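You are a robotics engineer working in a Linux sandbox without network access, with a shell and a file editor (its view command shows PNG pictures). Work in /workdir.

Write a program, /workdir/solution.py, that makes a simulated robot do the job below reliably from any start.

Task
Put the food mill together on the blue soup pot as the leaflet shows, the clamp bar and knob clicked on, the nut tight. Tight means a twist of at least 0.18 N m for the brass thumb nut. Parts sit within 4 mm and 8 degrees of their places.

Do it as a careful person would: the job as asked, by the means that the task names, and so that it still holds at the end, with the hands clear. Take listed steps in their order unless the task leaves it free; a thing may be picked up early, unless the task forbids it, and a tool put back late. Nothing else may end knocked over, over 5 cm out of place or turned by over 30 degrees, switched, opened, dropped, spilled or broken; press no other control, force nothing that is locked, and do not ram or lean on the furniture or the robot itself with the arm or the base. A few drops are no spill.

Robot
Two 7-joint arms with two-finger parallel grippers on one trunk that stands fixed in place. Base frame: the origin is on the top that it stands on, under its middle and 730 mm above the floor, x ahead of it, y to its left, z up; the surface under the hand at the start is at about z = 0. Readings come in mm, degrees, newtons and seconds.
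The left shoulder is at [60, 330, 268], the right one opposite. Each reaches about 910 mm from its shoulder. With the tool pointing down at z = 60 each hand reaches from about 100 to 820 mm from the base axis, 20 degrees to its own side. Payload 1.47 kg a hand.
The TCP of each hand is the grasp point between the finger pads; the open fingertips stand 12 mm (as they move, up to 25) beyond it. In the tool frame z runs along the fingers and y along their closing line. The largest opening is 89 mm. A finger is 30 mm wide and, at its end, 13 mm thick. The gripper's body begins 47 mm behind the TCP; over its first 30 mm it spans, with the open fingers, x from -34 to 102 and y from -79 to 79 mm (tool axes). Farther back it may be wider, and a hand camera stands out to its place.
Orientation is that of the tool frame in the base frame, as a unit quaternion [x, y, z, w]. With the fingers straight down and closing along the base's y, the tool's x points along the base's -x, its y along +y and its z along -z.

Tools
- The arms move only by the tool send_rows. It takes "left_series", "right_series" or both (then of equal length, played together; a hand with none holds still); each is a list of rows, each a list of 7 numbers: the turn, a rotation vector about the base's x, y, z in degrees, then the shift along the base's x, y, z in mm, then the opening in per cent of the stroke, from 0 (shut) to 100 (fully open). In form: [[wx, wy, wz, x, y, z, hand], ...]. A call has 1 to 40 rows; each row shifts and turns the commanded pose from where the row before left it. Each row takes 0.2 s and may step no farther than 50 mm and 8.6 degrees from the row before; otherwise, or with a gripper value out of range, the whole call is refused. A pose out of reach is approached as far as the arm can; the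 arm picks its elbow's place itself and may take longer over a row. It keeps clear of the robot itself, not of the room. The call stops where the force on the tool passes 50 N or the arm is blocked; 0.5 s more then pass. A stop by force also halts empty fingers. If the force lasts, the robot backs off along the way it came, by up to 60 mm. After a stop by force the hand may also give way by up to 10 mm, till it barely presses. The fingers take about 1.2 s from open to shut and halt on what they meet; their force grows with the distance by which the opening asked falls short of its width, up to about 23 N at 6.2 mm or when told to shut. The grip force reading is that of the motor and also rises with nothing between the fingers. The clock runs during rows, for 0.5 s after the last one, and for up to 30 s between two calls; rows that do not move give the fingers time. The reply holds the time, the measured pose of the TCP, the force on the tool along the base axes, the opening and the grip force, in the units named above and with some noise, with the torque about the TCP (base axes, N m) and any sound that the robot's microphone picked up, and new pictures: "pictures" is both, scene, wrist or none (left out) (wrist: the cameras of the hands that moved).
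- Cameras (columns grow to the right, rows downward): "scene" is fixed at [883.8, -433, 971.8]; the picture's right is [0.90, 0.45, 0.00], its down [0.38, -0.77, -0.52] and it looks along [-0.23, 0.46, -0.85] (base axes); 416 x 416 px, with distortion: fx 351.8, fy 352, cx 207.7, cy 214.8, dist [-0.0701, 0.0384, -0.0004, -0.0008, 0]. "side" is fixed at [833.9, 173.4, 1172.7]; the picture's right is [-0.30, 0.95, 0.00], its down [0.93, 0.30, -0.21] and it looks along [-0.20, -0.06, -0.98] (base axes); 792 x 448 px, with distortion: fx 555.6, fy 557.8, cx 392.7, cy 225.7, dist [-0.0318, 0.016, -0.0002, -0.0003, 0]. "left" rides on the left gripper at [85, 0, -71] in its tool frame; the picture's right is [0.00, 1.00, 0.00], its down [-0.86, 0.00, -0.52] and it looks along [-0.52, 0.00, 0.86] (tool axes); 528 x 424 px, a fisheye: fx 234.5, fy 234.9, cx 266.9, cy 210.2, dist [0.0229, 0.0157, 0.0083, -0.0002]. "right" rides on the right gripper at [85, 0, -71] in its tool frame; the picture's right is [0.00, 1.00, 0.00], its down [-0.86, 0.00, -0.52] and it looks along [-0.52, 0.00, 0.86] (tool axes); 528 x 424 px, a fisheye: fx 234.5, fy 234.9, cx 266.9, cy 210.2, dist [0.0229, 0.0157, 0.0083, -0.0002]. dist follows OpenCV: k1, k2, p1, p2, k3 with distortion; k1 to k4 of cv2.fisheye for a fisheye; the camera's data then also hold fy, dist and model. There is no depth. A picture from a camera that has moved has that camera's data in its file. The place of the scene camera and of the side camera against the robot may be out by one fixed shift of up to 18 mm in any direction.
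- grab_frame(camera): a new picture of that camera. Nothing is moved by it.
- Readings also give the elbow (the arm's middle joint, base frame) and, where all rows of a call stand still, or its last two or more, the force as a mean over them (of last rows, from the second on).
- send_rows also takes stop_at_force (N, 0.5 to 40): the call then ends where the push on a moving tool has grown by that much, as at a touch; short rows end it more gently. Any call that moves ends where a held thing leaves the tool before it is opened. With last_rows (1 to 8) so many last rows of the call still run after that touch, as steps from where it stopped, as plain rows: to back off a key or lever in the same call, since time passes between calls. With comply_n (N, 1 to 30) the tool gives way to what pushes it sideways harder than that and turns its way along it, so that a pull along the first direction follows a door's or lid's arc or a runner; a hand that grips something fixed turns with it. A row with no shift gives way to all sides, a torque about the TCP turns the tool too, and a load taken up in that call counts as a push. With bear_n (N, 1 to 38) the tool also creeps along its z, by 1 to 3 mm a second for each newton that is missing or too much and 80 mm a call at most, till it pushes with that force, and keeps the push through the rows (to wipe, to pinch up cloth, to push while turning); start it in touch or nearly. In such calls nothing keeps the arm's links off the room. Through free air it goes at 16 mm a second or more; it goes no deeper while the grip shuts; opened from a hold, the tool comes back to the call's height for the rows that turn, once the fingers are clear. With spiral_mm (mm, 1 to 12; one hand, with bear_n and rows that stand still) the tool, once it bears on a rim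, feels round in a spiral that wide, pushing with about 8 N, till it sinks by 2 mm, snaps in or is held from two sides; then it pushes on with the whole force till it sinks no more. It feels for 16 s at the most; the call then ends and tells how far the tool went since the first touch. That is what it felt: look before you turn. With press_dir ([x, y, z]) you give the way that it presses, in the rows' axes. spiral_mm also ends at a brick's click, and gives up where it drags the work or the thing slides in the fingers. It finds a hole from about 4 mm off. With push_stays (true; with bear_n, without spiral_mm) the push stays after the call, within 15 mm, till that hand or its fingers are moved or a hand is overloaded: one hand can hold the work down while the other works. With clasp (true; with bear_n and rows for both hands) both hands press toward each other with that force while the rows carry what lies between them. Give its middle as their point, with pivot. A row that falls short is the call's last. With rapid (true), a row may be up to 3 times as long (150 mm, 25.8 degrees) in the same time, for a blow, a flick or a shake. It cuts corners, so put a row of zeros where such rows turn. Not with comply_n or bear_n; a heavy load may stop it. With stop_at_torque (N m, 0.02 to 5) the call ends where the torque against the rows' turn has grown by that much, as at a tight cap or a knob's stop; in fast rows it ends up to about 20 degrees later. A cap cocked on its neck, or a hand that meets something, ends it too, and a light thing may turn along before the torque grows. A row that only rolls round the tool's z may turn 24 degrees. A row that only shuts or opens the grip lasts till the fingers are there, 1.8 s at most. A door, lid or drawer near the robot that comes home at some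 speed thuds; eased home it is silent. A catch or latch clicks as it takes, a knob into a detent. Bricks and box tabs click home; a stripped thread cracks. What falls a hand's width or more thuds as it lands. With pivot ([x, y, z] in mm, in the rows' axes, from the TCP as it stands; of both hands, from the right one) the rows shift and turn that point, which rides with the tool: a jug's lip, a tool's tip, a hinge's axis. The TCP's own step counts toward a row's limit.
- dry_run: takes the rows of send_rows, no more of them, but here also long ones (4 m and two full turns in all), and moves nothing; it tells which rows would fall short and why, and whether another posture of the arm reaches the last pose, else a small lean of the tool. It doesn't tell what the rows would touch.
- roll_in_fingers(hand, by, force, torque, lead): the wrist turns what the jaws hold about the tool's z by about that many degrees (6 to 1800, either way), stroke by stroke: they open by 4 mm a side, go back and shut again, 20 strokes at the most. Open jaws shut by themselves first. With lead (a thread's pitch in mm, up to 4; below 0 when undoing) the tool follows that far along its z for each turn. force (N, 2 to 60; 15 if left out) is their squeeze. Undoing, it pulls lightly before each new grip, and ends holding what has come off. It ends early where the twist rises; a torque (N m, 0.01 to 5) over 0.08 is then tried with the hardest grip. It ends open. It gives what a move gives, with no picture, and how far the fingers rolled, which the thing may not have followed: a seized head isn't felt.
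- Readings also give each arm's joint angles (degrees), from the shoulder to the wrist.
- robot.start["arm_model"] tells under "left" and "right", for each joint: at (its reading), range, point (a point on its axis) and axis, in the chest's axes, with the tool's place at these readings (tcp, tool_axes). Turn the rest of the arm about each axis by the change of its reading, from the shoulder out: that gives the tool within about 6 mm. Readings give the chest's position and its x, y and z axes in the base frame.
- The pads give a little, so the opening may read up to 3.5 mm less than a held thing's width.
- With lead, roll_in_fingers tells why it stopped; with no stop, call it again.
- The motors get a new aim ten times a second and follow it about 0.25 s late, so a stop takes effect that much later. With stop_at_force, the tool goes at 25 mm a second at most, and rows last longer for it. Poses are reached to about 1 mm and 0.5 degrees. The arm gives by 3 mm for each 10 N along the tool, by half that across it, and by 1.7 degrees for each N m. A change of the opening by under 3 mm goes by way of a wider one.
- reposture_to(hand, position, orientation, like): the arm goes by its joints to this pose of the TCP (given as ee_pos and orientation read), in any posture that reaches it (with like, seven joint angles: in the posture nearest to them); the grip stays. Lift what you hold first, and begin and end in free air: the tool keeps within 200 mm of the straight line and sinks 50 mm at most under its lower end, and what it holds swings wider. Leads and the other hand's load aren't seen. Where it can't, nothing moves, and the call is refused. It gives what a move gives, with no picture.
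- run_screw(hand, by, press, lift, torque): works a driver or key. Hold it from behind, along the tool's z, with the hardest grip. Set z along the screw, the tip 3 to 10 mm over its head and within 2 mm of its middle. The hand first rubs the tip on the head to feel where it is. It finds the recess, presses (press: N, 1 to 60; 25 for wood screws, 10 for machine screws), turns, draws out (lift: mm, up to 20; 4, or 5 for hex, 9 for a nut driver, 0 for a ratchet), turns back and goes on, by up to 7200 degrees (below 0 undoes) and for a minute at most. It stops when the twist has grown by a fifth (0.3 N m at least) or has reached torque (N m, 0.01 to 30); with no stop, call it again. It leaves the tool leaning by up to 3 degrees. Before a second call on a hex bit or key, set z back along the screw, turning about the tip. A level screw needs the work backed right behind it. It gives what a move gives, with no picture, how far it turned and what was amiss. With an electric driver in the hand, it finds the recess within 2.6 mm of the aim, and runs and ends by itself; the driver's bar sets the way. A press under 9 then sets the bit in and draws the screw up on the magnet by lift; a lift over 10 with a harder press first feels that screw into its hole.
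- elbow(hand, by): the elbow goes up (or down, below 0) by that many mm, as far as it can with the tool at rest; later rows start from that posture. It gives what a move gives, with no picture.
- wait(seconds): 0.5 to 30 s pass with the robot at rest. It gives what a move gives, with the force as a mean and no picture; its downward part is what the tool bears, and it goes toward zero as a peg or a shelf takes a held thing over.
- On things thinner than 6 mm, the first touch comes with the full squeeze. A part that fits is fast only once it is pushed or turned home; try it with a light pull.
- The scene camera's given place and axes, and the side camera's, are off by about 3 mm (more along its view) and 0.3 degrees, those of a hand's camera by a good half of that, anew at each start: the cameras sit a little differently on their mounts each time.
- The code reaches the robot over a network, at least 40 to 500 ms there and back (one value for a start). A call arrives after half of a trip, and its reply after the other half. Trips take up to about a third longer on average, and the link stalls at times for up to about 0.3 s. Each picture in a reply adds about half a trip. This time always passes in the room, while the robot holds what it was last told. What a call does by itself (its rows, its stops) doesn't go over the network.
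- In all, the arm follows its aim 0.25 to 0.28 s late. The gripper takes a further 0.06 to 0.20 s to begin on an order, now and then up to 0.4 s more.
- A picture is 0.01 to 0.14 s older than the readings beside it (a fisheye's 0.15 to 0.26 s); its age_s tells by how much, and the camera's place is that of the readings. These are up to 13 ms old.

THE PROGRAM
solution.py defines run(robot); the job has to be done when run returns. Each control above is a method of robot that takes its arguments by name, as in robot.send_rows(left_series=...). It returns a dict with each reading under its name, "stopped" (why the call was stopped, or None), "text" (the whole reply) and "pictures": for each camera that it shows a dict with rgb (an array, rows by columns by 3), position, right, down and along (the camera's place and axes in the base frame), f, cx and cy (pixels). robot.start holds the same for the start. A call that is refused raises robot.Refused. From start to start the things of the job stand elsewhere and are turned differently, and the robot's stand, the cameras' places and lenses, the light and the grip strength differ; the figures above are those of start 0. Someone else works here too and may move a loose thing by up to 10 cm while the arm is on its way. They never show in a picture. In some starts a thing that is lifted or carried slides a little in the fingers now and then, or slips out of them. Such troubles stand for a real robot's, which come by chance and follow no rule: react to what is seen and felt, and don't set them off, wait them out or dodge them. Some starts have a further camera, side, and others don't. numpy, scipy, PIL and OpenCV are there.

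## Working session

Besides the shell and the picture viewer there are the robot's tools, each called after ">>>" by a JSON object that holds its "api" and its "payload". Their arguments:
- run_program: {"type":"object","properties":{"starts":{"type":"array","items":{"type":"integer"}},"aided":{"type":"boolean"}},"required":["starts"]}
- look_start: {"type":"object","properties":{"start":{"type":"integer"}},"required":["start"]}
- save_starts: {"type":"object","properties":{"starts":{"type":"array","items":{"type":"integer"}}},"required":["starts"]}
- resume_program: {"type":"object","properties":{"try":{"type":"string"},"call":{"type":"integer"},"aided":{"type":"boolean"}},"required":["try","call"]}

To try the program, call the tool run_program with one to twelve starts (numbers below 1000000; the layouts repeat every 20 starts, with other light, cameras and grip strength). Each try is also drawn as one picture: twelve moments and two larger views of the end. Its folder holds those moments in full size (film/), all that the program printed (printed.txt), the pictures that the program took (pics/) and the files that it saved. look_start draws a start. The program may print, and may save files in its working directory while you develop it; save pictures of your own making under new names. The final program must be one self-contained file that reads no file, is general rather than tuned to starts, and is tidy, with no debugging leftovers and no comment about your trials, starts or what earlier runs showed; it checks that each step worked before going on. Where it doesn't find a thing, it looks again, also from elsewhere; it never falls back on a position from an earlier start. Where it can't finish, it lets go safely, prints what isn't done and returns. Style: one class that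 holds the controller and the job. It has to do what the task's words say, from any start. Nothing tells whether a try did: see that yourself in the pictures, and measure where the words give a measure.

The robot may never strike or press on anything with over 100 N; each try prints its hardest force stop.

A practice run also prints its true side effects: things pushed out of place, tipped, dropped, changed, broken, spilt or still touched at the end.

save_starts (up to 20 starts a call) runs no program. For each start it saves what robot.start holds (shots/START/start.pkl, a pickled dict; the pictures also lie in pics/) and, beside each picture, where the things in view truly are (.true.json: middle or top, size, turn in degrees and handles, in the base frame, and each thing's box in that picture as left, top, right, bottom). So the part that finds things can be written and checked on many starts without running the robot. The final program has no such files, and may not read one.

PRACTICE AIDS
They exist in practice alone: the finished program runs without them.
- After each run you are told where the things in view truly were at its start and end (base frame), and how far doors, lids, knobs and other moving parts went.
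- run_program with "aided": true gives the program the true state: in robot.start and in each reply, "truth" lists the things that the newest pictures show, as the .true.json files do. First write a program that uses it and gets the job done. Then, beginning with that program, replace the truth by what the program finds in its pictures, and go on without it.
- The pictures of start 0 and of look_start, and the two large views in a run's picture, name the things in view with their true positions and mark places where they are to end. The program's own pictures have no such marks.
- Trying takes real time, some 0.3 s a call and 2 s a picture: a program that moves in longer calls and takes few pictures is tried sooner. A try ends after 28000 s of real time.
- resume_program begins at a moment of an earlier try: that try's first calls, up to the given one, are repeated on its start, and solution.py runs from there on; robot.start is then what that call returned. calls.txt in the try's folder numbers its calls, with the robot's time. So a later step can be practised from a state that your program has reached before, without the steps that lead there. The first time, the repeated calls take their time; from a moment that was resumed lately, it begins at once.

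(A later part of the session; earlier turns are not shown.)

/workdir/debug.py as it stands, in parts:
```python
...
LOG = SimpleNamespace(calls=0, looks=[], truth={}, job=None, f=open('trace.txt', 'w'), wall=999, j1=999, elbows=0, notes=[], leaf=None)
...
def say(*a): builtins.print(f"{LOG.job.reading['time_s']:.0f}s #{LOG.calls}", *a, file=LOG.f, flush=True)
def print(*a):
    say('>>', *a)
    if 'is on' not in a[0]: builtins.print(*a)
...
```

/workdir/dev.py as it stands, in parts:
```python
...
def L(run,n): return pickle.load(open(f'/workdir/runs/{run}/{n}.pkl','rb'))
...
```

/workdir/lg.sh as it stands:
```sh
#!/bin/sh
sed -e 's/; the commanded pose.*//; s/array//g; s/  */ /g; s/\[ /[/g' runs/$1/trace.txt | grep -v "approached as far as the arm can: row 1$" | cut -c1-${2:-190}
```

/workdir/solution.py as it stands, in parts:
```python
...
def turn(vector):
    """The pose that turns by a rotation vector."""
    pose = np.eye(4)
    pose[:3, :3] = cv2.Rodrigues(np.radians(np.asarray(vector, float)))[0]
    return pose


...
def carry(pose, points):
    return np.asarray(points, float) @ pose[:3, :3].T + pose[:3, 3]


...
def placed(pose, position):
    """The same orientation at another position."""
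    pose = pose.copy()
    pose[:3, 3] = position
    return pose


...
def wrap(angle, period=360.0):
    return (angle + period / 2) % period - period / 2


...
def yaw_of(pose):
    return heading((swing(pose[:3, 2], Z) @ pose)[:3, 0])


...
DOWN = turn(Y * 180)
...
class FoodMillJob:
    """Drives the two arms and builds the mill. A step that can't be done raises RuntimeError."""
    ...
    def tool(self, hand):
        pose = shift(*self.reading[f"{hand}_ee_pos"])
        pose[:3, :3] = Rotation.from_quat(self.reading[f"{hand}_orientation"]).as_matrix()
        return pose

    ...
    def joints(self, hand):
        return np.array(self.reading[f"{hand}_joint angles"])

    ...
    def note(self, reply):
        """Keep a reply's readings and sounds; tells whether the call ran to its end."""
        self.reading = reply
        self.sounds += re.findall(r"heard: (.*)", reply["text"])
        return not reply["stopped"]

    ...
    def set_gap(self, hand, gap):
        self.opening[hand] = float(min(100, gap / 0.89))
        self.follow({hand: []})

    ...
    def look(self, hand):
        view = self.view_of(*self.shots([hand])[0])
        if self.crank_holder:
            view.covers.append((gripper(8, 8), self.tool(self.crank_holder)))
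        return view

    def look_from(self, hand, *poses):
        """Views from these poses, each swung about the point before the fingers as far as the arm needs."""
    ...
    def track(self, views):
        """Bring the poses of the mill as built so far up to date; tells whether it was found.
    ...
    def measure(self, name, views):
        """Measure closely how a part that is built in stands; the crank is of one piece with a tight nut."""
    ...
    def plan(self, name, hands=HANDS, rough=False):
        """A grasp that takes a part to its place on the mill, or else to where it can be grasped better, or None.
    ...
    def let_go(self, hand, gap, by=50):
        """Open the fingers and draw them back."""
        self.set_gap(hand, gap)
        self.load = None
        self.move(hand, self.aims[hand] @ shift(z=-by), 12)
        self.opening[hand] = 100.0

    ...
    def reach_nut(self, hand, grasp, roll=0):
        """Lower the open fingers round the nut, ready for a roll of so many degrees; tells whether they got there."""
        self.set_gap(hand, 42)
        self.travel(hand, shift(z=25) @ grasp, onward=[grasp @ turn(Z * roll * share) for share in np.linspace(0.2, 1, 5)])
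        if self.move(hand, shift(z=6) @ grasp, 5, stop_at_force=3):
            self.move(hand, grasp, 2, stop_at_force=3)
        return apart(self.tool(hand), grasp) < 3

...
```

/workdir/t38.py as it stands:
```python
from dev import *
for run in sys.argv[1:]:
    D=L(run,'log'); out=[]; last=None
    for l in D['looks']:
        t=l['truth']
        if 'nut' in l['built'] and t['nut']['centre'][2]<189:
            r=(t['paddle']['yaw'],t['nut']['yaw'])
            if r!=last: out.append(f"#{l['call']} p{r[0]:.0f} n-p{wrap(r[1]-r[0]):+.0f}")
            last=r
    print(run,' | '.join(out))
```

```bash
cd /workdir && for r in 025_start17 025_start13; do ./lg.sh $r 130| sed -n '/HOLD/,$p' | grep -E "step|roll|^[0-9]*s #[0-9]* p" | sed 's/^[0-9]*s #[0-9]* //; s/step//; s/hF \[.*\]//' | awk '/roll/||/^p/{print; next} {printf "%s |", $0; if (NR%4==0) print ""}'; done
```

```text
roll 523.0 ['time_s: 754.7', 'fingers rolled: 523.0', 'strokes: 6', 'stopped: the twist at the wrist rose to the torque 
p72 c-p+1 n-p+3 z188.0 ct3
 3 0 yaw -157.0 tq 0.06   | 3 1 yaw -160.1 tq -0.02  p71 c-p+2 n-p-2 z188.0 ct3 |
 3 2 yaw -162.8 tq 0.01   | 3 3 yaw -165.7 tq 0.05  p71 c-p+2 n-p-8 z188.0 ct3 | 3 4 yaw -169.0 tq 0.06   | 3 5 yaw -172.2 tq 0.04  p70 c-p+3 n-p-13 z188.0 ct3 |
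 3 6 yaw -175.0 tq 0.02   | 3 7 yaw -178.1 tq 0.06  p70 c-p+3 n-p-19 z188.0 ct3 | 3 8 yaw 179.1 tq 0.03   | 3 9 yaw 176.0 tq 0.02  p70 c-p+3 n-p-25 z188.0 ct3 |
 3 10 yaw 172.9 tq 0.04   | 3 11 yaw 169.8 tq 0.03  p70 c-p+3 n-p-31 z188.0 ct3 | 3 12 yaw 167.1 tq 0.09   | 3 13 yaw 164.0 tq 0.02  p69 c-p+4 n-p-36 z188.0 ct3 |
 3 14 yaw 160.8 tq 0.06   | 3 15 yaw 157.7 tq 0.08  p69 c-p+4 n-p-42 z188.0 ct3 | 3 16 yaw 155.0 tq 0.03   | 3 17 yaw 152.0 tq 0.03  p69 c-p+4 n-p-48 z188.0 ct3 |
 3 18 yaw 148.8 tq 0.05   | 3 19 yaw 146.2 tq 0.03  p69 c-p+4 n-p-54 z188.0 ct3 | 3 20 yaw 143.1 tq 0.06   | 3 21 yaw 140.1 tq 0.06  p69 c-p+4 n-p-60 z188.0 ct3 |
 3 22 yaw 136.8 tq 0.03   | 3 23 yaw 133.8 tq 0.06  p69 c-p+4 n-p-66 z188.0 ct3 | 3 24 yaw 131.0 tq 0.05   | 3 25 yaw 127.9 tq 0.05  p69 c-p+4 n-p-72 z188.0 ct3 |
 3 26 yaw 125.0 tq 0.07   | 3 27 yaw 122.0 tq 0.05  p69 c-p+4 n-p-78 z188.0 ct3 | 3 28 yaw 119.0 tq 0.0   | 3 29 yaw 116.1 tq 0.03  p69 c-p+4 n-p-84 z188.0 ct3 |
 3 30 yaw 112.8 tq 0.03   | 3 31 yaw 110.0 tq 0.05  p69 c-p+4 n-p-90 z188.0 ct3 | 3 32 yaw 107.0 tq 0.07   | 3 33 yaw 104.1 tq 0.04  p68 c-p+4 n-p-95 z188.0 ct3 |
 3 34 yaw 101.2 tq 0.03   | 3 35 yaw 97.9 tq 0.05  p68 c-p+4 n-p-101 z188.0 ct3 | 3 36 yaw 95.2 tq 0.02   | 3 37 yaw 91.9 tq 0.06  p68 c-p+4 n-p-107 z188.0 ct2 |
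 3 38 yaw 89.0 tq 0.03   | 3 39 yaw 85.9 tq 0.03  p68 c-p+4 n-p-113 z188.0 ct2 | 3 40 yaw 83.2 tq 0.04   | 3 41 yaw 79.8 tq 0.05  p68 c-p+5 n-p-119 z188.0 ct3 |
 3 42 yaw 76.9 tq 0.07   | 3 43 yaw 73.9 tq 0.09  p68 c-p+5 n-p-125 z188.0 ct2 | -3 0 yaw 76.9 tq -0.05   | -3 1 yaw 79.6 tq -0.01  p69 c-p+4 n-p-121 z188.0 ct2 |
 -3 2 yaw 82.7 tq -0.08   | -3 3 yaw 85.9 tq -0.07  p69 c-p+4 n-p-114 z188.0 ct2 | -3 4 yaw 88.9 tq -0.03   | -3 5 yaw 91.6 tq -0.03  p69 c-p+4 n-p-108 z188.0 ct2 |
 -3 6 yaw 94.8 tq -0.01   | -3 7 yaw 98.0 tq -0.01  p69 c-p+4 n-p-102 z188.0 ct2 | -3 8 yaw 100.7 tq -0.05   | -3 9 yaw 104.0 tq -0.04  p69 c-p+4 n-p-96 z188.0 ct2 |
 -3 10 yaw 106.7 tq -0.03   | -3 11 yaw 109.7 tq 0.0  p69 c-p+4 n-p-90 z188.0 ct2 | -3 12 yaw 112.8 tq -0.04   | -3 13 yaw 115.8 tq -0.04  p69 c-p+4 n-p-84 z188.0 ct2 |
 -3 14 yaw 118.5 tq -0.01   | -3 15 yaw 122.0 tq -0.02  p69 c-p+4 n-p-78 z188.0 ct2 | -3 16 yaw 124.7 tq -0.06   | -3 17 yaw 127.7 tq -0.01  p69 c-p+4 n-p-73 z188.0 ct2 |
 -3 18 yaw 130.7 tq -0.02   | -3 19 yaw 133.9 tq -0.03  p69 c-p+4 n-p-66 z188.0 ct2 | -3 20 yaw 136.6 tq -0.05   | -3 21 yaw 140.0 tq -0.04  p69 c-p+4 n-p-60 z188.0 ct2 |
 -3 22 yaw 142.9 tq -0.03   | -3 23 yaw 145.6 tq 0.0  p69 c-p+4 n-p-55 z188.0 ct2 | -3 24 yaw 148.7 tq -0.01   | -3 25 yaw 151.8 tq -0.04  p69 c-p+4 n-p-49 z188.0 ct3 |
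p69 c-p+4 n-p-49 z188.0 ct3
roll 188.0 ['time_s: 911.3', 'fingers rolled: 188.0', 'strokes: 4', 'stopped: the twist at the wrist rose to the torque 
p67 c-p+4 n-p+109 z188.0 ct1
 -2 0 yaw 128.0 tq -0.05   |
 -2 1 yaw 129.8 tq -0.05  p67 c-p+4 n-p+113 z188.0 ct1 | -2 2 yaw 132.0 tq -0.08   | -2 3 yaw 134.0 tq -0.07  p67 c-p+4 n-p+117 z188.0 ct1 | -2 4 yaw 136.0 tq -0.1   |
 -2 5 yaw 138.1 tq -0.06  p67 c-p+4 n-p+121 z188.0 ct1 | -2 6 yaw 139.9 tq -0.1   | -2 7 yaw 141.8 tq -0.07  p67 c-p+5 n-p+125 z188.0 ct1 | -2 8 yaw 144.1 tq -0.08   |
 -2 9 yaw 146.0 tq -0.05  p68 c-p+4 n-p+128 z188.0 ct1 | -2 10 yaw 147.8 tq -0.05   | -2 11 yaw 149.9 tq -0.06  p68 c-p+4 n-p+132 z188.0 ct1 | -2 12 yaw 152.0 tq -0.06   |
 -2 13 yaw 154.0 tq -0.07  p68 c-p+4 n-p+136 z188.0 ct1 | -2 14 yaw 156.1 tq -0.05   | -2 15 yaw 157.9 tq -0.04  p68 c-p+4 n-p+140 z188.0 ct1 | -2 16 yaw 159.8 tq -0.09   |
 -2 17 yaw 162.1 tq -0.08  p68 c-p+4 n-p+144 z188.0 ct1 | -2 18 yaw 163.9 tq -0.06   | -2 19 yaw 165.9 tq -0.04  p68 c-p+4 n-p+148 z188.0 ct1 |END ['pot', 'hopper', 'disc', 'paddle', 'spring', 'bar', 'crank', 'nut'] cpu 125 elbow-wall 182 j1 7.3 s 18 |
roll 417.0 ['time_s: 725.5', 'fingers rolled: 417.0', 'strokes: 5', 'stopped: the twist at the wrist rose to the torque 
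p-75 c-p+0 n-p+112 z188.0 ct4
 3 0 yaw 141.5 tq 0.01   | 3 1 yaw 138.5 tq 0.04  p-76 c-p+1 n-p+107 z188.0 ct4 |
 3 2 yaw 135.4 tq 0.04   | 3 3 yaw 132.5 tq 0.03  p-76 c-p+1 n-p+101 z188.0 ct4 | 3 4 yaw 129.3 tq 0.02   | 3 5 yaw 126.5 tq 0.05  p-76 c-p+1 n-p+95 z188.0 ct4 |
 3 6 yaw 123.4 tq 0.01   | 3 7 yaw 120.4 tq 0.02  p-77 c-p+2 n-p+90 z188.0 ct4 | 3 8 yaw 117.5 tq 0.07   | 3 9 yaw 114.1 tq 0.03  p-77 c-p+2 n-p+84 z188.0 ct4 |
 3 10 yaw 111.1 tq 0.03   | 3 11 yaw 108.2 tq 0.03  p-77 c-p+2 n-p+78 z189.0 ct4 | 3 12 yaw 105.3 tq 0.04   | 3 13 yaw 102.5 tq 0.04  p-77 c-p+2 n-p+72 z189.0 ct4 |
 3 14 yaw 99.4 tq 0.02   | 3 15 yaw 96.3 tq 0.07  p-77 c-p+2 n-p+66 z189.0 ct4 | 3 16 yaw 93.4 tq 0.03   | 3 17 yaw 90.1 tq 0.0  p-77 c-p+2 n-p+60 z189.0 ct4 |
 3 18 yaw 87.1 tq 0.06   | 3 19 yaw 84.3 tq 0.02  p-77 c-p+3 n-p+54 z189.0 ct4 | 3 20 yaw 81.2 tq 0.05   | 3 21 yaw 78.3 tq 0.02  p-77 c-p+3 n-p+48 z189.0 ct4 |
 3 22 yaw 75.5 tq 0.07   | 3 23 yaw 72.4 tq 0.04  p-77 c-p+3 n-p+42 z189.0 ct4 | 3 24 yaw 69.5 tq 0.07   | 3 25 yaw 66.3 tq 0.08  p-77 c-p+3 n-p+36 z189.0 ct4 |
 3 26 yaw 63.3 tq 0.03   | 3 27 yaw 60.5 tq 0.06  p-77 c-p+3 n-p+30 z189.0 ct4 | 3 28 yaw 57.5 tq 0.08   | 3 29 yaw 54.5 tq 0.04  p-77 c-p+3 n-p+24 z189.0 ct4 |
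 3 30 yaw 51.4 tq 0.05   | 3 31 yaw 48.2 tq 0.07  p-77 c-p+3 n-p+18 z189.0 ct4 | 3 32 yaw 45.3 tq 0.07   | 3 33 yaw 42.5 tq 0.09  p-77 c-p+3 n-p+12 z188.0 ct4 |
 3 34 yaw 39.2 tq 0.04   | 3 35 yaw 36.3 tq 0.06  p-77 c-p+3 n-p+6 z188.0 ct4 | 3 36 yaw 33.2 tq 0.07   | 3 37 yaw 30.3 tq 0.06  p-77 c-p+3 n-p+0 z188.0 ct4 |
 3 38 yaw 27.3 tq 0.06   | 3 39 yaw 24.3 tq 0.01  p-77 c-p+3 n-p-6 z189.0 ct4 | 3 40 yaw 21.4 tq 0.04   | 3 41 yaw 18.1 tq 0.04  p-77 c-p+3 n-p-12 z188.0 ct3 |
 3 42 yaw 15.3 tq 0.04   | 3 43 yaw 12.4 tq 0.04  p-77 c-p+3 n-p-18 z188.0 ct3 | -3 0 yaw 14.9 tq 0.0   | -3 1 yaw 17.9 tq -0.03  p-76 c-p+3 n-p-13 z188.0 ct3 |
 -3 2 yaw 20.9 tq -0.02   | -3 3 yaw 23.9 tq -0.01  p-76 c-p+3 n-p-7 z188.0 ct3 | -3 4 yaw 27.1 tq -0.02   | -3 5 yaw 30.1 tq -0.02  p-76 c-p+3 n-p-1 z189.0 ct3 |
 -3 6 yaw 33.2 tq -0.05   | -3 7 yaw 36.3 tq -0.05  p-76 c-p+3 n-p+5 z188.0 ct3 | -3 8 yaw 39.2 tq 0.02   | -3 9 yaw 42.1 tq 0.03  p-76 c-p+3 n-p+11 z188.0 ct3 |
 -3 10 yaw 45.2 tq -0.01   | -3 11 yaw 48.0 tq -0.01  p-76 c-p+3 n-p+17 z188.0 ct3 | -3 12 yaw 50.9 tq -0.01   | -3 13 yaw 53.9 tq -0.02  p-76 c-p+3 n-p+23 z188.0 ct3 |
 -3 14 yaw 56.9 tq -0.03   | -3 15 yaw 60.1 tq -0.06  p-76 c-p+3 n-p+29 z188.0 ct3 | -3 16 yaw 63.2 tq -0.05   | -3 17 yaw 66.1 tq -0.03  p-76 c-p+3 n-p+35 z189.0 ct4 |
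 -3 18 yaw 69.2 tq -0.04   | -3 19 yaw 72.3 tq -0.01  p-75 c-p+2 n-p+40 z189.0 ct4 | -3 20 yaw 75.0 tq -0.03   | -3 21 yaw 78.1 tq 0.01  p-75 c-p+2 n-p+46 z189.0 ct4 |
 -3 22 yaw 81.1 tq 0.01   | -3 23 yaw 84.1 tq -0.02  p-75 c-p+2 n-p+52 z189.0 ct4 | -3 24 yaw 87.2 tq -0.03   | -3 25 yaw 90.2 tq 0.01  p-74 c-p+1 n-p+57 z188.0 ct4 |
p-74 c-p+1 n-p+57 z188.0 ct4
roll 243.0 ['time_s: 868.9', 'fingers rolled: 243.0', 'strokes: 5', 'stopped: the twist at the wrist rose to the torque 
p-79 c-p+1 n-p+159 z188.0 ct2
 -2 0 yaw 65.9 tq -0.04   |
 -2 1 yaw 67.7 tq -0.06  p-77 c-p+2 n-p+162 z188.0 ct1 | -2 2 yaw 70.0 tq -0.09   | -2 3 yaw 71.9 tq -0.05  p-77 c-p+2 n-p+166 z188.0 ct1 | -2 4 yaw 73.8 tq -0.04   |
 -2 5 yaw 75.9 tq -0.03  p-77 c-p+2 n-p+170 z188.0 ct1 | -2 6 yaw 77.8 tq -0.07   | -2 7 yaw 79.8 tq -0.02  p-77 c-p+2 n-p+174 z188.0 ct1 | -2 8 yaw 81.9 tq -0.03   |
 -2 9 yaw 83.8 tq -0.05  p-77 c-p+2 n-p+177 z188.0 ct1 | -2 10 yaw 86.0 tq -0.07   | -2 11 yaw 87.9 tq -0.04  p-77 c-p+2 n-p-179 z188.0 ct1 | -2 12 yaw 89.8 tq -0.06   |
 -2 13 yaw 92.1 tq -0.06  p-77 c-p+2 n-p-175 z188.0 ct2 | -2 14 yaw 94.0 tq -0.06   | -2 15 yaw 95.8 tq -0.06  p-77 c-p+2 n-p-171 z188.0 ct2 | -2 16 yaw 97.8 tq -0.01   |
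 -2 17 yaw 100.0 tq -0.05  p-77 c-p+2 n-p-167 z188.0 ct2 | -2 18 yaw 102.0 tq -0.06   | -2 19 yaw 104.0 tq -0.03  p-77 c-p+2 n-p-163 z188.0 ct2 |END ['pot', 'hopper', 'disc', 'paddle', 'spring', 'bar', 'crank', 'nut'] cpu 169 elbow-wall 289 j1 -19.7 s 8 |
```

```bash
cd /workdir && cat > exp8.py <<'E'

def rel():
    t = LOG.truth
    return f"p{t['paddle']['yaw']:.0f} c-p{wrap(t['crank']['yaw']-t['paddle']['yaw']):+.0f} n-p{wrap(t['nut']['yaw']-t['paddle']['yaw']):+.0f} ct{t['crank']['tilt']} pt{t['paddle']['tilt']}"
def steps(s, hand, d, n, lim):
    for i in range(n):
        s.note(s.robot.send_rows(**{hand + '_series': [[0, 0, -d, 0, 0, 0, 0]]}, pictures='wrist'))
        tq = s.reading[hand + '_ft_torque'][2]
        s.note(s.robot.wait(seconds=2)); tq2 = s.reading[hand + '_ft_torque'][2]
        say('  step', d, f"yaw {yaw_of(s.tool(hand) @ DOWN):.1f} tq {tq} {tq2}", 'hF', s.reading[s.crank_holder + '_wrist_force'], rel())
        if abs(tq) > lim: break
    s.aims[hand] = s.tool(hand)
def sweep(s, hand, d, n, lim):
    s.note(s.robot.send_rows(**{hand + '_series': [[0, 0, -d, 0, 0, 0, 0]] * n}, pictures='wrist', stop_at_torque=lim))
    say('  sweep', d, n, lim, f"yaw {yaw_of(s.tool(hand) @ DOWN):.1f} tq {s.reading[hand + '_ft_torque'][2]}", s.reading['stopped'], rel())
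    s.aims[hand] = s.tool(hand)
    return s.reading['stopped']
_sd = FoodMillJob.screw_down
def sd(s, plan):
    r = _sd(s, plan); hand = plan.turner; say('roll', r, rel())
    grasp = placed(plan.twist, carry(s.poses['nut'], Z * 28)) @ turn(Z * 110)
    s.reach_nut(hand, grasp, 0); s.set_gap(hand, 0)
    steps(s, hand, 1.5, 10, 0.3)
    for lim in (0.2, 0.16, 0.12):
        s.set_gap(hand, 36); s.set_gap(hand, 0)
        sweep(s, hand, -1, 8, lim)
    steps(s, hand, -6, 14, 0.6)
    for lim in (0.07, 0.1, 0.13, 0.16, 0.2, 0.25):
        s.set_gap(hand, 36); s.set_gap(hand, 0)
        for _ in range(4):
            if sweep(s, hand, 1.5, 20, lim) or abs(s.joints(hand)[6]) > 150: break
    s.let_go(hand, 42, 25)
    raise RuntimeError('experiment over')
FoodMillJob.screw_down = sd
E
cat src/*.py debug.py exp8.py > solution.py
```

```text
(no output)
```

>>> {"api": "run_program", "payload": {"starts": [13], "aided": true}}

```text
start 13: the program ran to its end; ended at 1217 s after 566 calls; force stops 0; side effects: none; picture: runs/026_start13/film.png
truly, at the start (base frame, mm): enamel soup pot middle [447.0, 53.0, 45.0], turned 86.0 degrees; mill hopper middle [449.0, -292.0, 44.0], turned -94.0 degrees; sieve disc middle [447.0, 231.0, 22.0], turned -96.0 degrees; mill paddle middle [376.0, 474.0, 58.0], turned -18.0 degrees; coil spring middle [645.0, -431.0, 10.0], turned -4.0 degrees; crank arm middle [647.0, 172.0, 20.0], turned -36.0 degrees; clamp bar middle [572.0, 304.0, 25.0], turned -92.0 degrees; brass thumb nut middle [700.0, -43.0, 8.0], turned 83.0 degrees; crank knob middle [555.0, -12.0, 19.0], turned 174.0 degrees; leaflet middle [217.0, 23.0, 133.0], turned 82.0 degrees; beech board middle [540.0, 350.0, 15.0], turned 86.0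 degrees; beech board middle [521.0, -247.0, 5.0], turned 88.0 degrees
truly, at the end (base frame, mm): enamel soup pot middle [448.0, 53.0, 45.0], turned 87.0 degrees; mill hopper middle [488.0, 65.0, 105.0], turned 14.0 degrees; sieve disc middle [450.0, 57.0, 87.0], turned -103.0 degrees; mill paddle middle [450.0, 56.0, 133.0], turned -80.0 degrees; coil spring middle [449.0, 56.0, 124.0], turned 58.0 degrees; crank arm middle [456.0, 26.0, 180.0], turned -78.0 degrees; clamp bar middle [449.0, 55.0, 147.0], turned 14.0 degrees; brass thumb nut middle [450.0, 56.0, 187.0], turned 8.0 degrees; crank knob middle [555.0, -12.0, 19.0], turned 174.0 degrees; beech board middle [521.0, -247.0, 5.0], turned 88.0 degrees; beech board middle [540.0, 350.0, 15.0], turned 86.0 degrees
The crank slipped out of the fingers.
The crank slipped out of the fingers.
Stopped: experiment over. Not done: putting the knob on, setting the mill true.
```

```bash
cd /workdir && for r in 026_start13; do ./lg.sh $r 170| sed -n '/HOLD/,$p' | grep -E "step|roll|sweep|turn_nut|!" | sed 's/^[0-9]*s #[0-9]* //'; done
```

```text
turn_nut 720 None holder F [-0.6, -0.2, -0.6]
turn_nut 720 None holder F [-0.2, -0.7, -0.6]
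turn_nut 720 None holder F [-1.4, -0.3, 4.7]
turn_nut 720 73.0 holder F [-0.6, -0.2, 4.3]
turn_nut 720 2.0 holder F [-1.6, 0.1, 4.6]
roll True p-78 c-p+2 n-p+125 ct1 pt1
step 1.5 yaw 33.1 tq 0.07 0.02 hF [-1.4, 0.4, 5.1] p-78 c-p+2 n-p+124 ct1 pt1
step 1.5 yaw 31.5 tq 0.15 0.08 hF [-1.7, -0.2, 4.8] p-78 c-p+2 n-p+122 ct1 pt1
step 1.5 yaw 30.4 tq 0.24 0.16 hF [-2.6, -0.5, 4.7] p-79 c-p+2 n-p+122 ct1 pt1
step 1.5 yaw 28.7 tq 0.25 0.19 hF [-3.1, -1.1, 5.5] p-79 c-p+2 n-p+122 ct1 pt1
step 1.5 yaw 27.5 tq 0.26 0.21 hF [-2.3, -0.2, 5.8] p-79 c-p+2 n-p+122 ct1 pt1
step 1.5 yaw 26.0 tq 0.24 0.17 hF [-3.5, -0.5, 5.4] p-80 c-p+3 n-p+123 ct1 pt1
step 1.5 yaw 24.2 tq 0.21 0.22 hF [-3.6, -0.2, 4.6] p-80 c-p+3 n-p+123 ct1 pt1
step 1.5 yaw 22.6 tq 0.17 0.15 hF [-3.0, -0.5, 5.1] p-80 c-p+2 n-p+122 ct1 pt1
step 1.5 yaw 21.1 tq 0.14 0.14 hF [-3.8, -1.1, 5.1] p-80 c-p+3 n-p+123 ct1 pt1
step 1.5 yaw 19.7 tq 0.18 0.13 hF [-2.9, 0.1, 4.9] p-80 c-p+3 n-p+122 ct1 pt1
sweep -1 8 0.2 yaw 27.3 tq -0.1 None p-78 c-p+2 n-p+129 ct1 pt1
sweep -1 8 0.16 yaw 35.1 tq -0.09 None p-78 c-p+2 n-p+137 ct1 pt1
sweep -1 8 0.12 yaw 43.2 tq -0.09 None p-78 c-p+2 n-p+145 ct1 pt1
step -6 yaw 49.3 tq -0.06 -0.02 hF [-1.1, 0.8, 3.8] p-78 c-p+2 n-p+151 ct1 pt1
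step -6 yaw 55.3 tq -0.09 -0.07 hF [-1.2, 0.2, 3.4] p-78 c-p+2 n-p+157 ct1 pt1
step -6 yaw 61.2 tq -0.07 0.01 hF [-0.6, 0.4, 5.1] p-78 c-p+2 n-p+163 ct1 pt1
step -6 yaw 67.0 tq -0.06 -0.03 hF [0.3, 0.4, 3.9] p-78 c-p+2 n-p+168 ct1 pt1
step -6 yaw 73.2 tq -0.05 -0.01 hF [-0.4, -0.5, 4.6] p-78 c-p+2 n-p+175 ct1 pt1
step -6 yaw 79.0 tq -0.08 -0.03 hF [0.1, 0.5, 3.5] p-78 c-p+2 n-p-180 ct1 pt1
step -6 yaw 85.2 tq -0.07 0.01 hF [0.3, -0.2, 4.1] p-78 c-p+2 n-p-173 ct1 pt1
step -6 yaw 91.1 tq -0.06 0.02 hF [-0.5, 0.4, 3.3] p-78 c-p+2 n-p-167 ct1 pt1
step -6 yaw 97.3 tq -0.03 -0.01 hF [0.2, 1.1, 3.5] p-77 c-p+1 n-p-162 ct1 pt1
step -6 yaw 103.2 tq -0.06 -0.02 hF [0.1, 0.5, 4.5] p-77 c-p+1 n-p-156 ct1 pt1
step -6 yaw 109.3 tq -0.04 -0.04 hF [-0.2, 0.3, 2.7] p-77 c-p+1 n-p-150 ct1 pt1
step -6 yaw 115.1 tq -0.05 0.01 hF [0.2, 0.3, 3.5] p-77 c-p+1 n-p-144 ct1 pt1
step -6 yaw 121.0 tq -0.04 -0.01 hF [0.1, 0.1, 3.3] p-77 c-p+1 n-p-138 ct1 pt1
step -6 yaw 127.2 tq -0.01 -0.01 hF [-0.5, -0.8, 3.5] p-77 c-p+1 n-p-132 ct2 pt1
! stopped in row 19 (left hand): the torque grew by the amount asked
sweep 1.5 20 0.07 yaw 101.6 tq -0.02 stopped in row 19 (left hand): the torque grew by the amount asked
sweep 1.5 20 0.1 yaw 72.0 tq 0.04 None p-78 c-p+2 n-p+174 ct1 pt1
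sweep 1.5 20 0.1 yaw 41.8 tq 0.09 None p-78 c-p+2 n-p+145 ct1 pt1
sweep 1.5 20 0.1 yaw 12.1 tq 0.13 None p-79 c-p+2 n-p+125 ct1 pt1
! stopped in row 3 (left hand): the torque grew by the amount asked
sweep 1.5 20 0.1 yaw 8.7 tq -0.03 stopped in row 3 (left hand): the torque grew by the amount asked
! stopped in row 3 (left hand): the torque grew by the amount asked
sweep 1.5 20 0.13 yaw 8.0 tq -0.05 stopped in row 3 (left hand): the torque grew by the amount asked
! stopped in row 3 (left hand): the torque grew by the amount asked
sweep 1.5 20 0.16 yaw 6.8 tq -0.14 stopped in row 3 (left hand): the torque grew by the amount asked
! stopped in row 11 (left hand): the torque grew by the amount asked
sweep 1.5 20 0.2 yaw -7.2 tq -0.09 stopped in row 11 (left hand): the torque grew by the amount asked
! stopped in row 15 (left hand): the torque grew by the amount asked
sweep 1.5 20 0.25 yaw -26.7 tq -0.14 stopped in row 15 (left hand): the torque grew by the amount asked
END ['pot', 'hopper', 'disc', 'paddle', 'spring', 'bar', 'crank', 'nut'] cpu 238 elbow-wall 229 j1 -33.1 steps 25
```

```bash
cd /workdir && ./lg.sh 026_start13 170| sed -n '/bar is on/,/crank is on/p' | grep -v steer; python3 - <<'E'
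s=open('/workdir/exp8.py').read()
s=s[:s.index('_sd = ')]+'''
_sd = FoodMillJob.screw_down
def sd(s, plan):
    r = _sd(s, plan); hand = plan.turner; say('roll', r, rel())
    s.set_gap(plan.holder, 16); s.set_gap(plan.holder, 0); say('roll regrip', s.reading[plan.holder + '_wrist_force'])
    for tq in (0.25, 0.25, 0.35, 0.5, 0.7):
        s.opening[hand] = 100.
        views = s.look_from(hand, placed(plan.twist, carry(s.poses["nut"], Z * 73))); s.track(views); s.measure('nut', views)
        grasp = placed(plan.twist, carry(s.poses['nut'], Z * 28))
        s.reach_nut(hand, grasp, 165)
        s.note(s.robot.roll_in_fingers(hand=hand, by=360, force=15, torque=tq, lead=1)); s.aims[hand] = s.tool(hand)
        txt = [l for l in s.reading['text'].split('\\n') if not l.startswith(('left_', 'right_', 'chest', 'time'))]
        s.look(hand); say('roll', tq, rel(), s.reading[plan.holder + '_wrist_force'], txt)
        for lim in (0.07, 0.1, 0.13, 0.16, 0.2, 0.24):
            s.set_gap(hand, 36); s.set_gap(hand, 0)
            if not sweep(s, hand, -0.5, 16, lim): break
        steps(s, hand, -8, 3, 1)
        s.let_go(hand, 42, 25)
    s.reach_nut(hand, grasp @ turn(Z * 120), 0); s.set_gap(hand, 0)
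    steps(s, hand, -8, 12, 1)
    s.let_go(hand, 42, 25)
    raise RuntimeError('experiment over')
FoodMillJob.screw_down = sd
'''
s=s.replace("s.reading['stopped'], rel()","bool(s.reading['stopped']), rel()")
open('/workdir/exp8.py','w').write(s)
E
cat src/*.py debug.py exp8.py > solution.py
```

```text
339s #184 >> The bar is on.
349s #190 search crank 0.53 [622.6 192.4 7.2] y-36.1 t11.1 [err [-0.3 0. -0.9] y-36 t11]
349s #190 APPROACH crank left final=True cost 10.9 w22 gap 38 grip [-3.4 0. 26.3] pitch 10 goalyaw -74 j [16 20 2 112 -16 41 -8]
365s #198 grip True moved(tool) [-0.7 0.2 0.6] [0.1 -1.9 0. ] [0.59, 0.39, 0.56, 0.59] gap 22.2 [err [-0.7 1. -2.6] y-36 t11]
365s #198 pick_up True gap 22.2
367s #199 ! stopped in row 9 (left hand): the held thing left the tool
368s #200 >> The crank slipped out of the fingers.
371s #202 set down
386s #212 survey (0,)
386s #212 track True [0.55] [0. 0. 0.] [err [0.4 -0.4 -1. ] y86 t0]
386s #212 search knob 0.53 [554.3 -14.8 -4.9] y0.0 t5.1 [err [-0.1 -1.2 -5. ] y174 t0]
386s #212 search nut 0.60 [701. -42.4 -3.1] y0.2 t0.0 [err [1.1 0.6 -3.3] y83 t0]
386s #212 search crank 0.51 [615.4 169.4 11.1] y-6.5 t88.2 [err [0.4 0.6 2.2] y-7 t90]
418s #229 track True [0.54] [0. 0. 0.] [err [0.4 -0.4 -1. ] y86 t0]
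418s #229 search crank 0.49 [615.7 169.3 9.2] y-9.5 t88.2 [err [0.6 0.4 -1.1] y-7 t90]
418s #229 search crank 0.49 76 [615.7 169.3 9.2] y-9.5 t88.2 [err [0.6 0.4 -1.1] y-7 t90]
418s #229 search crank 0.49 92 [615.7 169.3 9.2] y-9.5 t88.2 [err [0.6 0.4 -1.1] y-7 t90]
418s #229 search crank 0.49 144 [615.7 169.3 9.2] y-9.5 t88.2 [err [0.6 0.4 -1.1] y-7 t90]
454s #235 search crank 0.57 [615.8 167.8 9.4] y-12.4 t89.2 [err [0.6 -1.2 -2.6] y-7 t90]
454s #235 APPROACH crank left final=False cost 52.4 w7.6 gap 23.6 grip [62. 23.4 21. ] pitch 90 goalyaw 168 j [13 27 5 107 -7 30 105]
478s #243 grip True moved(tool) [1.1 1.4 6.8] [-3.3 0.3 1.3] [0.51, 0.59, 0.27, 0.6] gap 7.1 [err [-0.4 -1.1 -2.5] y-8 t90]
478s #243 pick_up True gap 7.1
492s #250 ! stopped in row 7 (left hand): the held thing left the tool
492s #250 >> The crank slipped out of the fingers.
494s #252 set down
515s #264 survey (0,)
515s #264 track True [0.53] [0. 0. 0.] [err [0.4 -0.4 -1. ] y86 t0]
515s #264 search knob 0.53 [553.5 -15.2 -4.8] y-0.0 t6.1 [err [-0.6 -1.4 -4.9] y174 t0]
515s #264 search nut 0.60 [700.7 -42.7 -3.3] y0.3 t0.0 [err [0.7 0.3 -3.5] y83 t0]
515s #264 search crank 0.59 [550.9 -287.9 19.2] y162.9 t85.1 [err [0.7 1.3 -0.9] y167 t90]
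545s #276 search crank 0.56 [549.7 -290.6 22.4] y163.8 t103.3 [err [-0. -1.2 -0.9] y167 t90]
545s #276 APPROACH crank left final=False cost 57.1 w7.6 gap 23.6 grip [62. 23.4 21. ] pitch 90 goalyaw -151 j [32 43 16 92 46 30 -100]
573s #285 grip True moved(tool) [-3.4 1.5 12.6] [-2.4 -12.2 1.8] [0.31, 0.57, 0.16, 0.24] gap 8.2 [err [0.7 1.4 -4.1] y166 t90]
573s #285 pick_up True gap 8.2
583s #290 grip True moved(tool) [-4.3 0.2 3.5] [0.3 -17.2 2.2] [0.47, 0.45, 0.47, 0.51] gap 8.2 [err [-1.8 3.9 -3.4] y-149 t102]
589s #292 guarded False left [-0. 0.3 8.3] F [0.6, 0.6, 1.1] part [573.3 323.7 19.5] y-151.0 t103.4
592s #294 set down
618s #309 ! left hand out of reach, approached as far as the arm can: row 11 (row 11: the arm is stretched; short by 15.0 mm and 0.0 degrees)
618s #310 search crank 0.54 [576.3 314.7 18.4] y-152.7 t91.4 [err [0.8 -1.2 -2.9] y-149 t90]
618s #310 APPROACH crank left final=True cost 33.6 w7.6 gap 23.6 grip [62. 23.2 32.2] pitch 45 goalyaw -74 j [-30 26 -30 24 99 128 -42]
644s #323 grip True moved(tool) [-2.8 0.2 0.9] [-0.5 -3.1 -0.8] [0.63, 0.62, 0.65, 0.63] gap 8.3 [err [1.1 0.2 -2. ] y-149 t90]
644s #323 pick_up True gap 8.3
655s #330 grip True moved(tool) [-0.9 0.4 1.1] [-0.8 -0.9 -0.5] [0.53, 0.24, 0.45, 0.52] gap 8.3 [err [-2.2 -0.1 -0.5] y-73 t2]
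655s #330 track True [0.49] [0. 0. 0.] [err [0.4 -0.4 -1. ] y86 t0]
655s #330 blade -73.5 [err [0.2 -0.7 1.2] y-74 t0]
655s #330 measure paddle True [0.37, 0.14, 0.14] [446.1 54.3 76.8] y-73.5 t0.2 [err [0.2 -0.7 1.2] y-74 t0]
661s #334 guarded False left [-0.2 -0.4 7.7] F [-0.9, -0.8, -0.3] part [446. 54. 187.9] y-73.4 t0.3
663s #336 guarded False left [0.3 0.1 8.4] F [-0.2, 0.2, 0.9] part [447.4 54.7 188. ] y-73.3 t0.3
664s #337 grip True moved(tool) [-0.7 -0.4 -1.5] [0.9 0.8 -0.4] [0.48, 0.31, 0.42, 0.47] gap 8.3 [err [-1.8 -0.1 0. ] y-74 t2]
669s #341 guarded False left [0.3 0.2 5. ] F [-0.2, -0.4, 0.8] part [446.4 55.6 165. ] y-73.6 t0.2
669s #341 lower True [446.4 55.6 165. ] y-73.6 t0.2 aim [446.3 54.3 164. ] y-73.5 t0.2
677s #347 track True [0.49] [0. 0. 0.] [err [0.4 -0.4 -1. ] y86 t0]
677s #347 SITS crank True [0.54, 0.54] [444.1 54.8 164.8] y-72.6 t4.1 off [-1.8 0.4 0.8] [err [-1.2 0.1 -0.4] y-73 t4]
677s #347 >> The crank is on.
```

>>> {"api": "run_program", "payload": {"starts": [14], "aided": true}}

```text
start 14: the program ran to its end; ended at 1080 s after 479 calls; force stops 0; side effects: none; picture: runs/027_start14/film.png
truly, at the start (base frame, mm): enamel soup pot middle [608.0, 64.0, 45.0], turned 150.0 degrees; mill hopper middle [474.0, -348.0, 44.0], turned 94.0 degrees; sieve disc middle [426.0, 105.0, 13.0], turned -85.0 degrees; mill paddle middle [383.0, 479.0, 65.0], turned 117.0 degrees; coil spring middle [580.0, -154.0, 24.0], turned -84.0 degrees; crank arm middle [703.0, 277.0, 15.0], turned -110.0 degrees; clamp bar middle [562.0, 350.0, 25.0], turned 93.0 degrees; brass thumb nut middle [697.0, -330.0, 8.0], turned 74.0 degrees; crank knob middle [598.0, -309.0, 28.0], turned 80.0 degrees; leaflet middle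 [240.0, 19.0, 133.0], turned 92.0 degrees; beech board middle [512.0, -284.0, 5.0], turned 95.0 degrees; beech board middle [518.0, 348.0, 15.0], turned 93.0 degrees
truly, at the end (base frame, mm): enamel soup pot middle [609.0, 64.0, 45.0], turned 150.0 degrees; mill hopper middle [652.0, 73.0, 105.0], turned 14.0 degrees; sieve disc middle [614.0, 64.0, 87.0], turned -85.0 degrees; mill paddle middle [613.0, 63.0, 133.0], turned -76.0 degrees; coil spring middle [613.0, 63.0, 124.0], turned -139.0 degrees; crank arm middle [620.0, 33.0, 180.0], turned -77.0 degrees; clamp bar middle [613.0, 63.0, 147.0], turned -165.0 degrees; brass thumb nut middle [613.0, 63.0, 188.0], turned -167.0 degrees; crank knob middle [598.0, -309.0, 28.0], turned 80.0 degrees; beech board middle [512.0, -284.0, 5.0], turned 95.0 degrees; beech board middle [518.0, 348.0, 15.0], turned 93.0 degrees
Stopped: experiment over. Not done: putting the knob on, setting the mill true.
```

```bash
cd /workdir && for r in 027_start14; do ./lg.sh $r 200| sed -n '/HOLD/,$p' | grep -E "step|roll|sweep|turn_nut|!" | grep -v "torque grew" | sed 's/^[0-9]*s #[0-9]* //'; done
```

```text
turn_nut 720 None holder F [-0.2, -0.7, 0.3]
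turn_nut 720 None holder F [0.0, 0.6, 0.9]
turn_nut 720 None holder F [-1.2, 0.3, 2.6]
turn_nut 720 11.0 holder F [-1.7, -0.7, 4.0]
turn_nut 720 12.0 holder F [-2.4, 0.8, 2.2]
roll True p-85 c-p+8 n-p+151 ct1 pt1
roll regrip [0.3, 0.3, 0.5]
roll 0.25 p-86 c-p+9 n-p+151 ct1 pt1 [-2.1, -0.3, 0.2] ['fingers rolled: 12.0', 'strokes: 2', 'stopped: the twist at the wrist rose to the torque asked for']
sweep -0.5 16 0.07 yaw 142.4 tq -0.02 False p-84 c-p+7 n-p+157 ct1 pt1
step -8 yaw 150.6 tq -0.03 0.0 hF [-0.3, 1.7, 0.7] p-84 c-p+7 n-p+165 ct1 pt1
step -8 yaw 158.4 tq -0.02 -0.01 hF [0.5, 0.7, -0.3] p-84 c-p+7 n-p+173 ct1 pt1
step -8 yaw 166.7 tq -0.06 -0.02 hF [-0.1, 2.2, 2.2] p-83 c-p+6 n-p-180 ct1 pt1
roll 0.25 p-85 c-p+8 n-p+152 ct1 pt1 [-0.6, -0.8, 0.3] ['fingers rolled: 69.0', 'strokes: 2', 'stopped: the twist at the wrist rose to the torque asked for']
sweep -0.5 16 0.07 yaw 144.8 tq -0.04 False p-84 c-p+7 n-p+159 ct1 pt1
step -8 yaw 152.6 tq 0.0 -0.02 hF [0.6, 1.0, 0.6] p-84 c-p+7 n-p+166 ct1 pt1
step -8 yaw 160.5 tq -0.02 -0.03 hF [-1.1, 0.1, 0.9] p-84 c-p+7 n-p+174 ct1 pt1
step -8 yaw 168.9 tq -0.04 0.06 hF [-0.6, 0.6, 0.8] p-83 c-p+6 n-p-178 ct1 pt1
roll 0.35 p-86 c-p+9 n-p+151 ct1 pt1 [-2.0, -1.0, 0.2] ['fingers rolled: 62.0', 'strokes: 2', 'stopped: the twist at the wrist rose to the torque asked for']
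sweep -0.5 16 0.07 yaw 140.8 tq -0.06 False p-84 c-p+7 n-p+155 ct1 pt1
step -8 yaw 149.1 tq -0.03 -0.01 hF [-0.4, 0.3, -0.3] p-84 c-p+7 n-p+164 ct1 pt1
step -8 yaw 157.0 tq -0.05 -0.03 hF [1.0, 1.3, 1.4] p-84 c-p+7 n-p+171 ct1 pt1
step -8 yaw 165.1 tq -0.01 0.02 hF [0.1, 0.6, -0.6] p-84 c-p+7 n-p-180 ct1 pt1
! stopped: it turns too hard, or the strokes slip, at about 0.45 N m
roll 0.5 p-86 c-p+8 n-p+150 ct1 pt1 [-1.0, 0.4, -0.2] ['fingers rolled: 173.0', 'strokes: 4', 'stopped: it turns too hard, or the strokes slip, at about 0.45 N m']
sweep -0.5 16 0.07 yaw 129.9 tq -0.05 False p-85 c-p+7 n-p+157 ct1 pt1
step -8 yaw 138.1 tq -0.02 0.0 hF [-0.6, 0.5, 0.6] p-84 c-p+6 n-p+164 ct1 pt1
step -8 yaw 146.0 tq 0.01 0.0 hF [0.2, 0.9, 0.1] p-84 c-p+6 n-p+172 ct1 pt1
step -8 yaw 154.3 tq -0.03 0.01 hF [0.3, 1.6, -0.7] p-84 c-p+6 n-p-179 ct1 pt1
! stopped: it turns too hard, or the strokes slip, at about 0.49 N m
roll 0.7 p-87 c-p+9 n-p+151 ct1 pt1 [-1.3, 1.0, 1.1] ['fingers rolled: 183.0', 'strokes: 4', 'stopped: it turns too hard, or the strokes slip, at about 0.49 N m']
sweep -0.5 16 0.07 yaw 94.5 tq -0.05 False p-85 c-p+7 n-p+157 ct1 pt1
step -8 yaw 102.6 tq -0.05 -0.02 hF [0.1, 1.9, 0.0] p-84 c-p+6 n-p+164 ct1 pt1
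step -8 yaw 110.6 tq 0.01 0.0 hF [-0.5, 1.2, 0.9] p-84 c-p+6 n-p+172 ct1 pt1
step -8 yaw 118.5 tq 0.02 -0.04 hF [-1.0, 1.2, 0.7] p-83 c-p+5 n-p+179 ct1 pt1
step -8 yaw 41.9 tq 0.0 0.03 hF [-0.4, 2.6, -0.3] p-83 c-p+5 n-p-173 ct1 pt1
step -8 yaw 49.9 tq -0.03 -0.02 hF [-1.1, 2.7, -0.2] p-83 c-p+5 n-p-165 ct1 pt0
step -8 yaw 58.0 tq 0.02 0.0 hF [-0.7, 2.6, 0.2] p-83 c-p+5 n-p-157 ct1 pt0
step -8 yaw 65.9 tq -0.09 -0.01 hF [-0.8, 3.0, 0.9] p-82 c-p+4 n-p-150 ct1 pt0
step -8 yaw 73.7 tq 0.0 -0.02 hF [-1.4, 2.2, -0.8] p-80 c-p+3 n-p-144 ct1 pt0
step -8 yaw 82.0 tq -0.03 -0.03 hF [-0.6, 2.2, -0.1] p-80 c-p+3 n-p-136 ct1 pt0
step -8 yaw 89.8 tq -0.02 0.01 hF [-0.6, 4.0, -0.3] p-79 c-p+2 n-p-129 ct1 pt0
step -8 yaw 98.0 tq 0.02 -0.02 hF [-0.8, 1.3, 0.1] p-77 c-p-1 n-p-122 ct1 pt0
step -8 yaw 105.8 tq -0.05 -0.02 hF [-0.9, 2.9, 0.3] p-77 c-p+0 n-p-115 ct1 pt0
step -8 yaw 113.9 tq 0.0 0.01 hF [-0.9, 2.2, -0.8] p-77 c-p+0 n-p-106 ct1 pt0
step -8 yaw 122.2 tq 0.02 0.0 hF [-1.5, 1.7, -0.2] p-76 c-p-1 n-p-99 ct1 pt0
step -8 yaw 129.9 tq 0.01 -0.04 hF [-0.2, 1.7, 0.1] p-76 c-p-1 n-p-91 ct1 pt0
END ['pot', 'hopper', 'disc', 'paddle', 'spring', 'bar', 'crank', 'nut'] cpu 126 elbow-wall 299 j1 -14.5 steps 9
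```

```bash
cd /workdir && python3 t38.py 024_start16 024_start17 024_start12 024_start6; python3 - <<'E'
from dev import *
D=L('024_start12','log'); t=D['looks'][-1]['truth']
for k in ('nut','crank','paddle','bar'): print(t[k])
E
python3 - <<'E'
s=open('/workdir/exp8.py').read()
s=s[:s.index('_sd = ')]+'''
def quick(s, hand, d, n, lim):
    for i in range(n):
        s.note(s.robot.send_rows(**{hand + '_series': [[0, 0, -d, 0, 0, 0, 0]]}, pictures='wrist'))
        tq = s.reading[hand + '_ft_torque'][2]
        say('  step', d, f"yaw {yaw_of(s.tool(hand) @ DOWN):.1f} tq {tq}", 'hF', s.reading[s.crank_holder + '_wrist_force'], rel())
        if abs(tq) > lim: break
    s.aims[hand] = s.tool(hand)
_sd = FoodMillJob.screw_down
def sd(s, plan):
    r = _sd(s, plan); hand = plan.turner; say('roll', r, rel())
    s.set_gap(plan.holder, 16); s.set_gap(plan.holder, 0); say('roll regrip', s.reading[plan.holder + '_wrist_force'])
    grasp = placed(plan.twist, carry(s.poses['nut'], Z * 28))
    s.reach_nut(hand, grasp @ turn(Z * 40), 0); s.look(hand); say('roll open', rel()); s.set_gap(hand, 0); s.look(hand); say('roll shut', rel())
    quick(s, hand, 1, 14, 0.23)
    s.set_gap(hand, 36); s.look(hand); say('roll opened', rel())
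    for lim in (0.07, 0.1, 0.13, 0.16, 0.2, 0.24):
        s.set_gap(hand, 36); s.set_gap(hand, 0)
        if not sweep(s, hand, -0.5, 40, lim): break
    sweep(s, hand, 1, 16, 1)
    quick(s, hand, 1, 14, 0.23)
    quick(s, hand, -1, 14, 1)
    quick(s, hand, -4, 4, 1)
    s.let_go(hand, 42, 25)
    s.reach_nut(hand, grasp, 165)
    s.note(s.robot.roll_in_fingers(hand=hand, by=360, force=15, torque=0.3, lead=1)); s.aims[hand] = s.tool(hand)
    s.look(hand); say('roll', rel(), s.reading['stopped'])
    s.note(s.robot.roll_in_fingers(hand=hand, by=-30, force=15, torque=0.1, lead=-1)); s.aims[hand] = s.tool(hand)
    txt = [l for l in s.reading['text'].split('\\n') if not l.startswith(('left_', 'right_', 'chest', 'time'))]
    s.look(hand); say('roll back', rel(), txt)
    s.let_go(hand, 42, 25)
    raise RuntimeError('experiment over')
FoodMillJob.screw_down = sd
'''
open('/workdir/exp8.py','w').write(s)
E
cat src/*.py debug.py exp8.py > solution.py
```

```text
024_start16 #320 p-99 n-p-38 | #324 p-99 n-p-39 | #334 p-102 n-p-93 | #348 p-104 n-p-93 | #440 p-104 n-p-92 | #446 p-103 n-p-92 | #481 p-95 n-p-93
024_start17 #314 p56 n-p+157 | #344 p56 n-p+158 | #366 p56 n-p+157 | #405 p64 n-p+158 | #428 p73 n-p+157 | #451 p67 n-p+158
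024_start12 #320 p-112 n-p+43 | #336 p-114 n-p+13 | #352 p-117 n-p-18 | #389 p-116 n-p-18 | #421 p-107 n-p-18
024_start6 #323 p110 n-p-73 | #338 p110 n-p-105 | #352 p108 n-p-104 | #406 p110 n-p-105 | #442 p117 n-p-104
{'name': 'brass thumb nut', 'centre': [465.0, 53.0, 187.0], 'size': [28.0, 27.0, 16.0], 'yaw': -125.0, 'tilt': 0, 'foot_top_z': [179.0, 195.0]}
{'name': 'crank arm', 'centre': [457.0, 24.0, 180.0], 'size': [83.0, 22.0, 30.0], 'yaw': -105.0, 'tilt': 0, 'foot_top_z': [165.0, 195.0]}
{'name': 'mill paddle', 'centre': [465.0, 53.0, 133.0], 'size': [108.0, 108.0, 113.0], 'yaw': -107.0, 'tilt': 0, 'foot_top_z': [77.0, 190.0], 'handles': [[465.0, 53.0, 142.0]]}
{'name': 'clamp bar', 'centre': [466.0, 52.0, 147.0], 'size': [181.0, 27.0, 31.0], 'yaw': 164.0, 'tilt': 0, 'foot_top_z': [131.0, 162.0]}
```

>>> {"api": "run_program", "payload": {"starts": [15], "aided": true}}

```text
start 15: the program ran to its end; ended at 1002 s after 435 calls; force stops 0; side effects: none; picture: runs/028_start15/film.png
truly, at the start (base frame, mm): enamel soup pot middle [447.0, 8.0, 45.0], turned -130.0 degrees; mill hopper middle [424.0, -318.0, 44.0], turned -101.0 degrees; sieve disc middle [414.0, 229.0, 22.0], turned 19.0 degrees; mill paddle middle [639.0, 356.0, 63.0], turned 9.0 degrees; coil spring middle [541.0, -348.0, 24.0], turned -23.0 degrees; crank arm middle [607.0, 45.0, 15.0], turned 116.0 degrees; clamp bar middle [370.0, 386.0, 20.0], turned -30.0 degrees; brass thumb nut middle [665.0, -147.0, 8.0], turned -87.0 degrees; crank knob middle [597.0, -75.0, 19.0], turned -147.0 degrees; beech board middle [470.0, -316.0, 5.0], turned 79.0 degrees; leaflet middle [176.0, -34.0, 133.0], turned 86.0 degrees; beech board middle [485.0, 323.0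, 15.0], turned 96.0 degrees
truly, at the end (base frame, mm): enamel soup pot middle [447.0, 8.0, 45.0], turned -130.0 degrees; mill hopper middle [404.0, 9.0, 105.0], turned 180.0 degrees; sieve disc middle [444.0, 8.0, 87.0], turned 10.0 degrees; mill paddle middle [443.0, 9.0, 133.0], turned 83.0 degrees; coil spring middle [443.0, 8.0, 124.0], turned -38.0 degrees; crank arm middle [445.0, 39.0, 180.0], turned 86.0 degrees; clamp bar middle [444.0, 9.0, 147.0], turned -1.0 degrees; brass thumb nut middle [443.0, 9.0, 187.0], turned -129.0 degrees; crank knob middle [597.0, -75.0, 19.0], turned -147.0 degrees; beech board middle [470.0, -316.0, 5.0], turned 79.0 degrees; beech board middle [485.0, 323.0, 15.0], turned 96.0 degrees
Stopped: experiment over. Not done: putting the knob on, setting the mill true.
```

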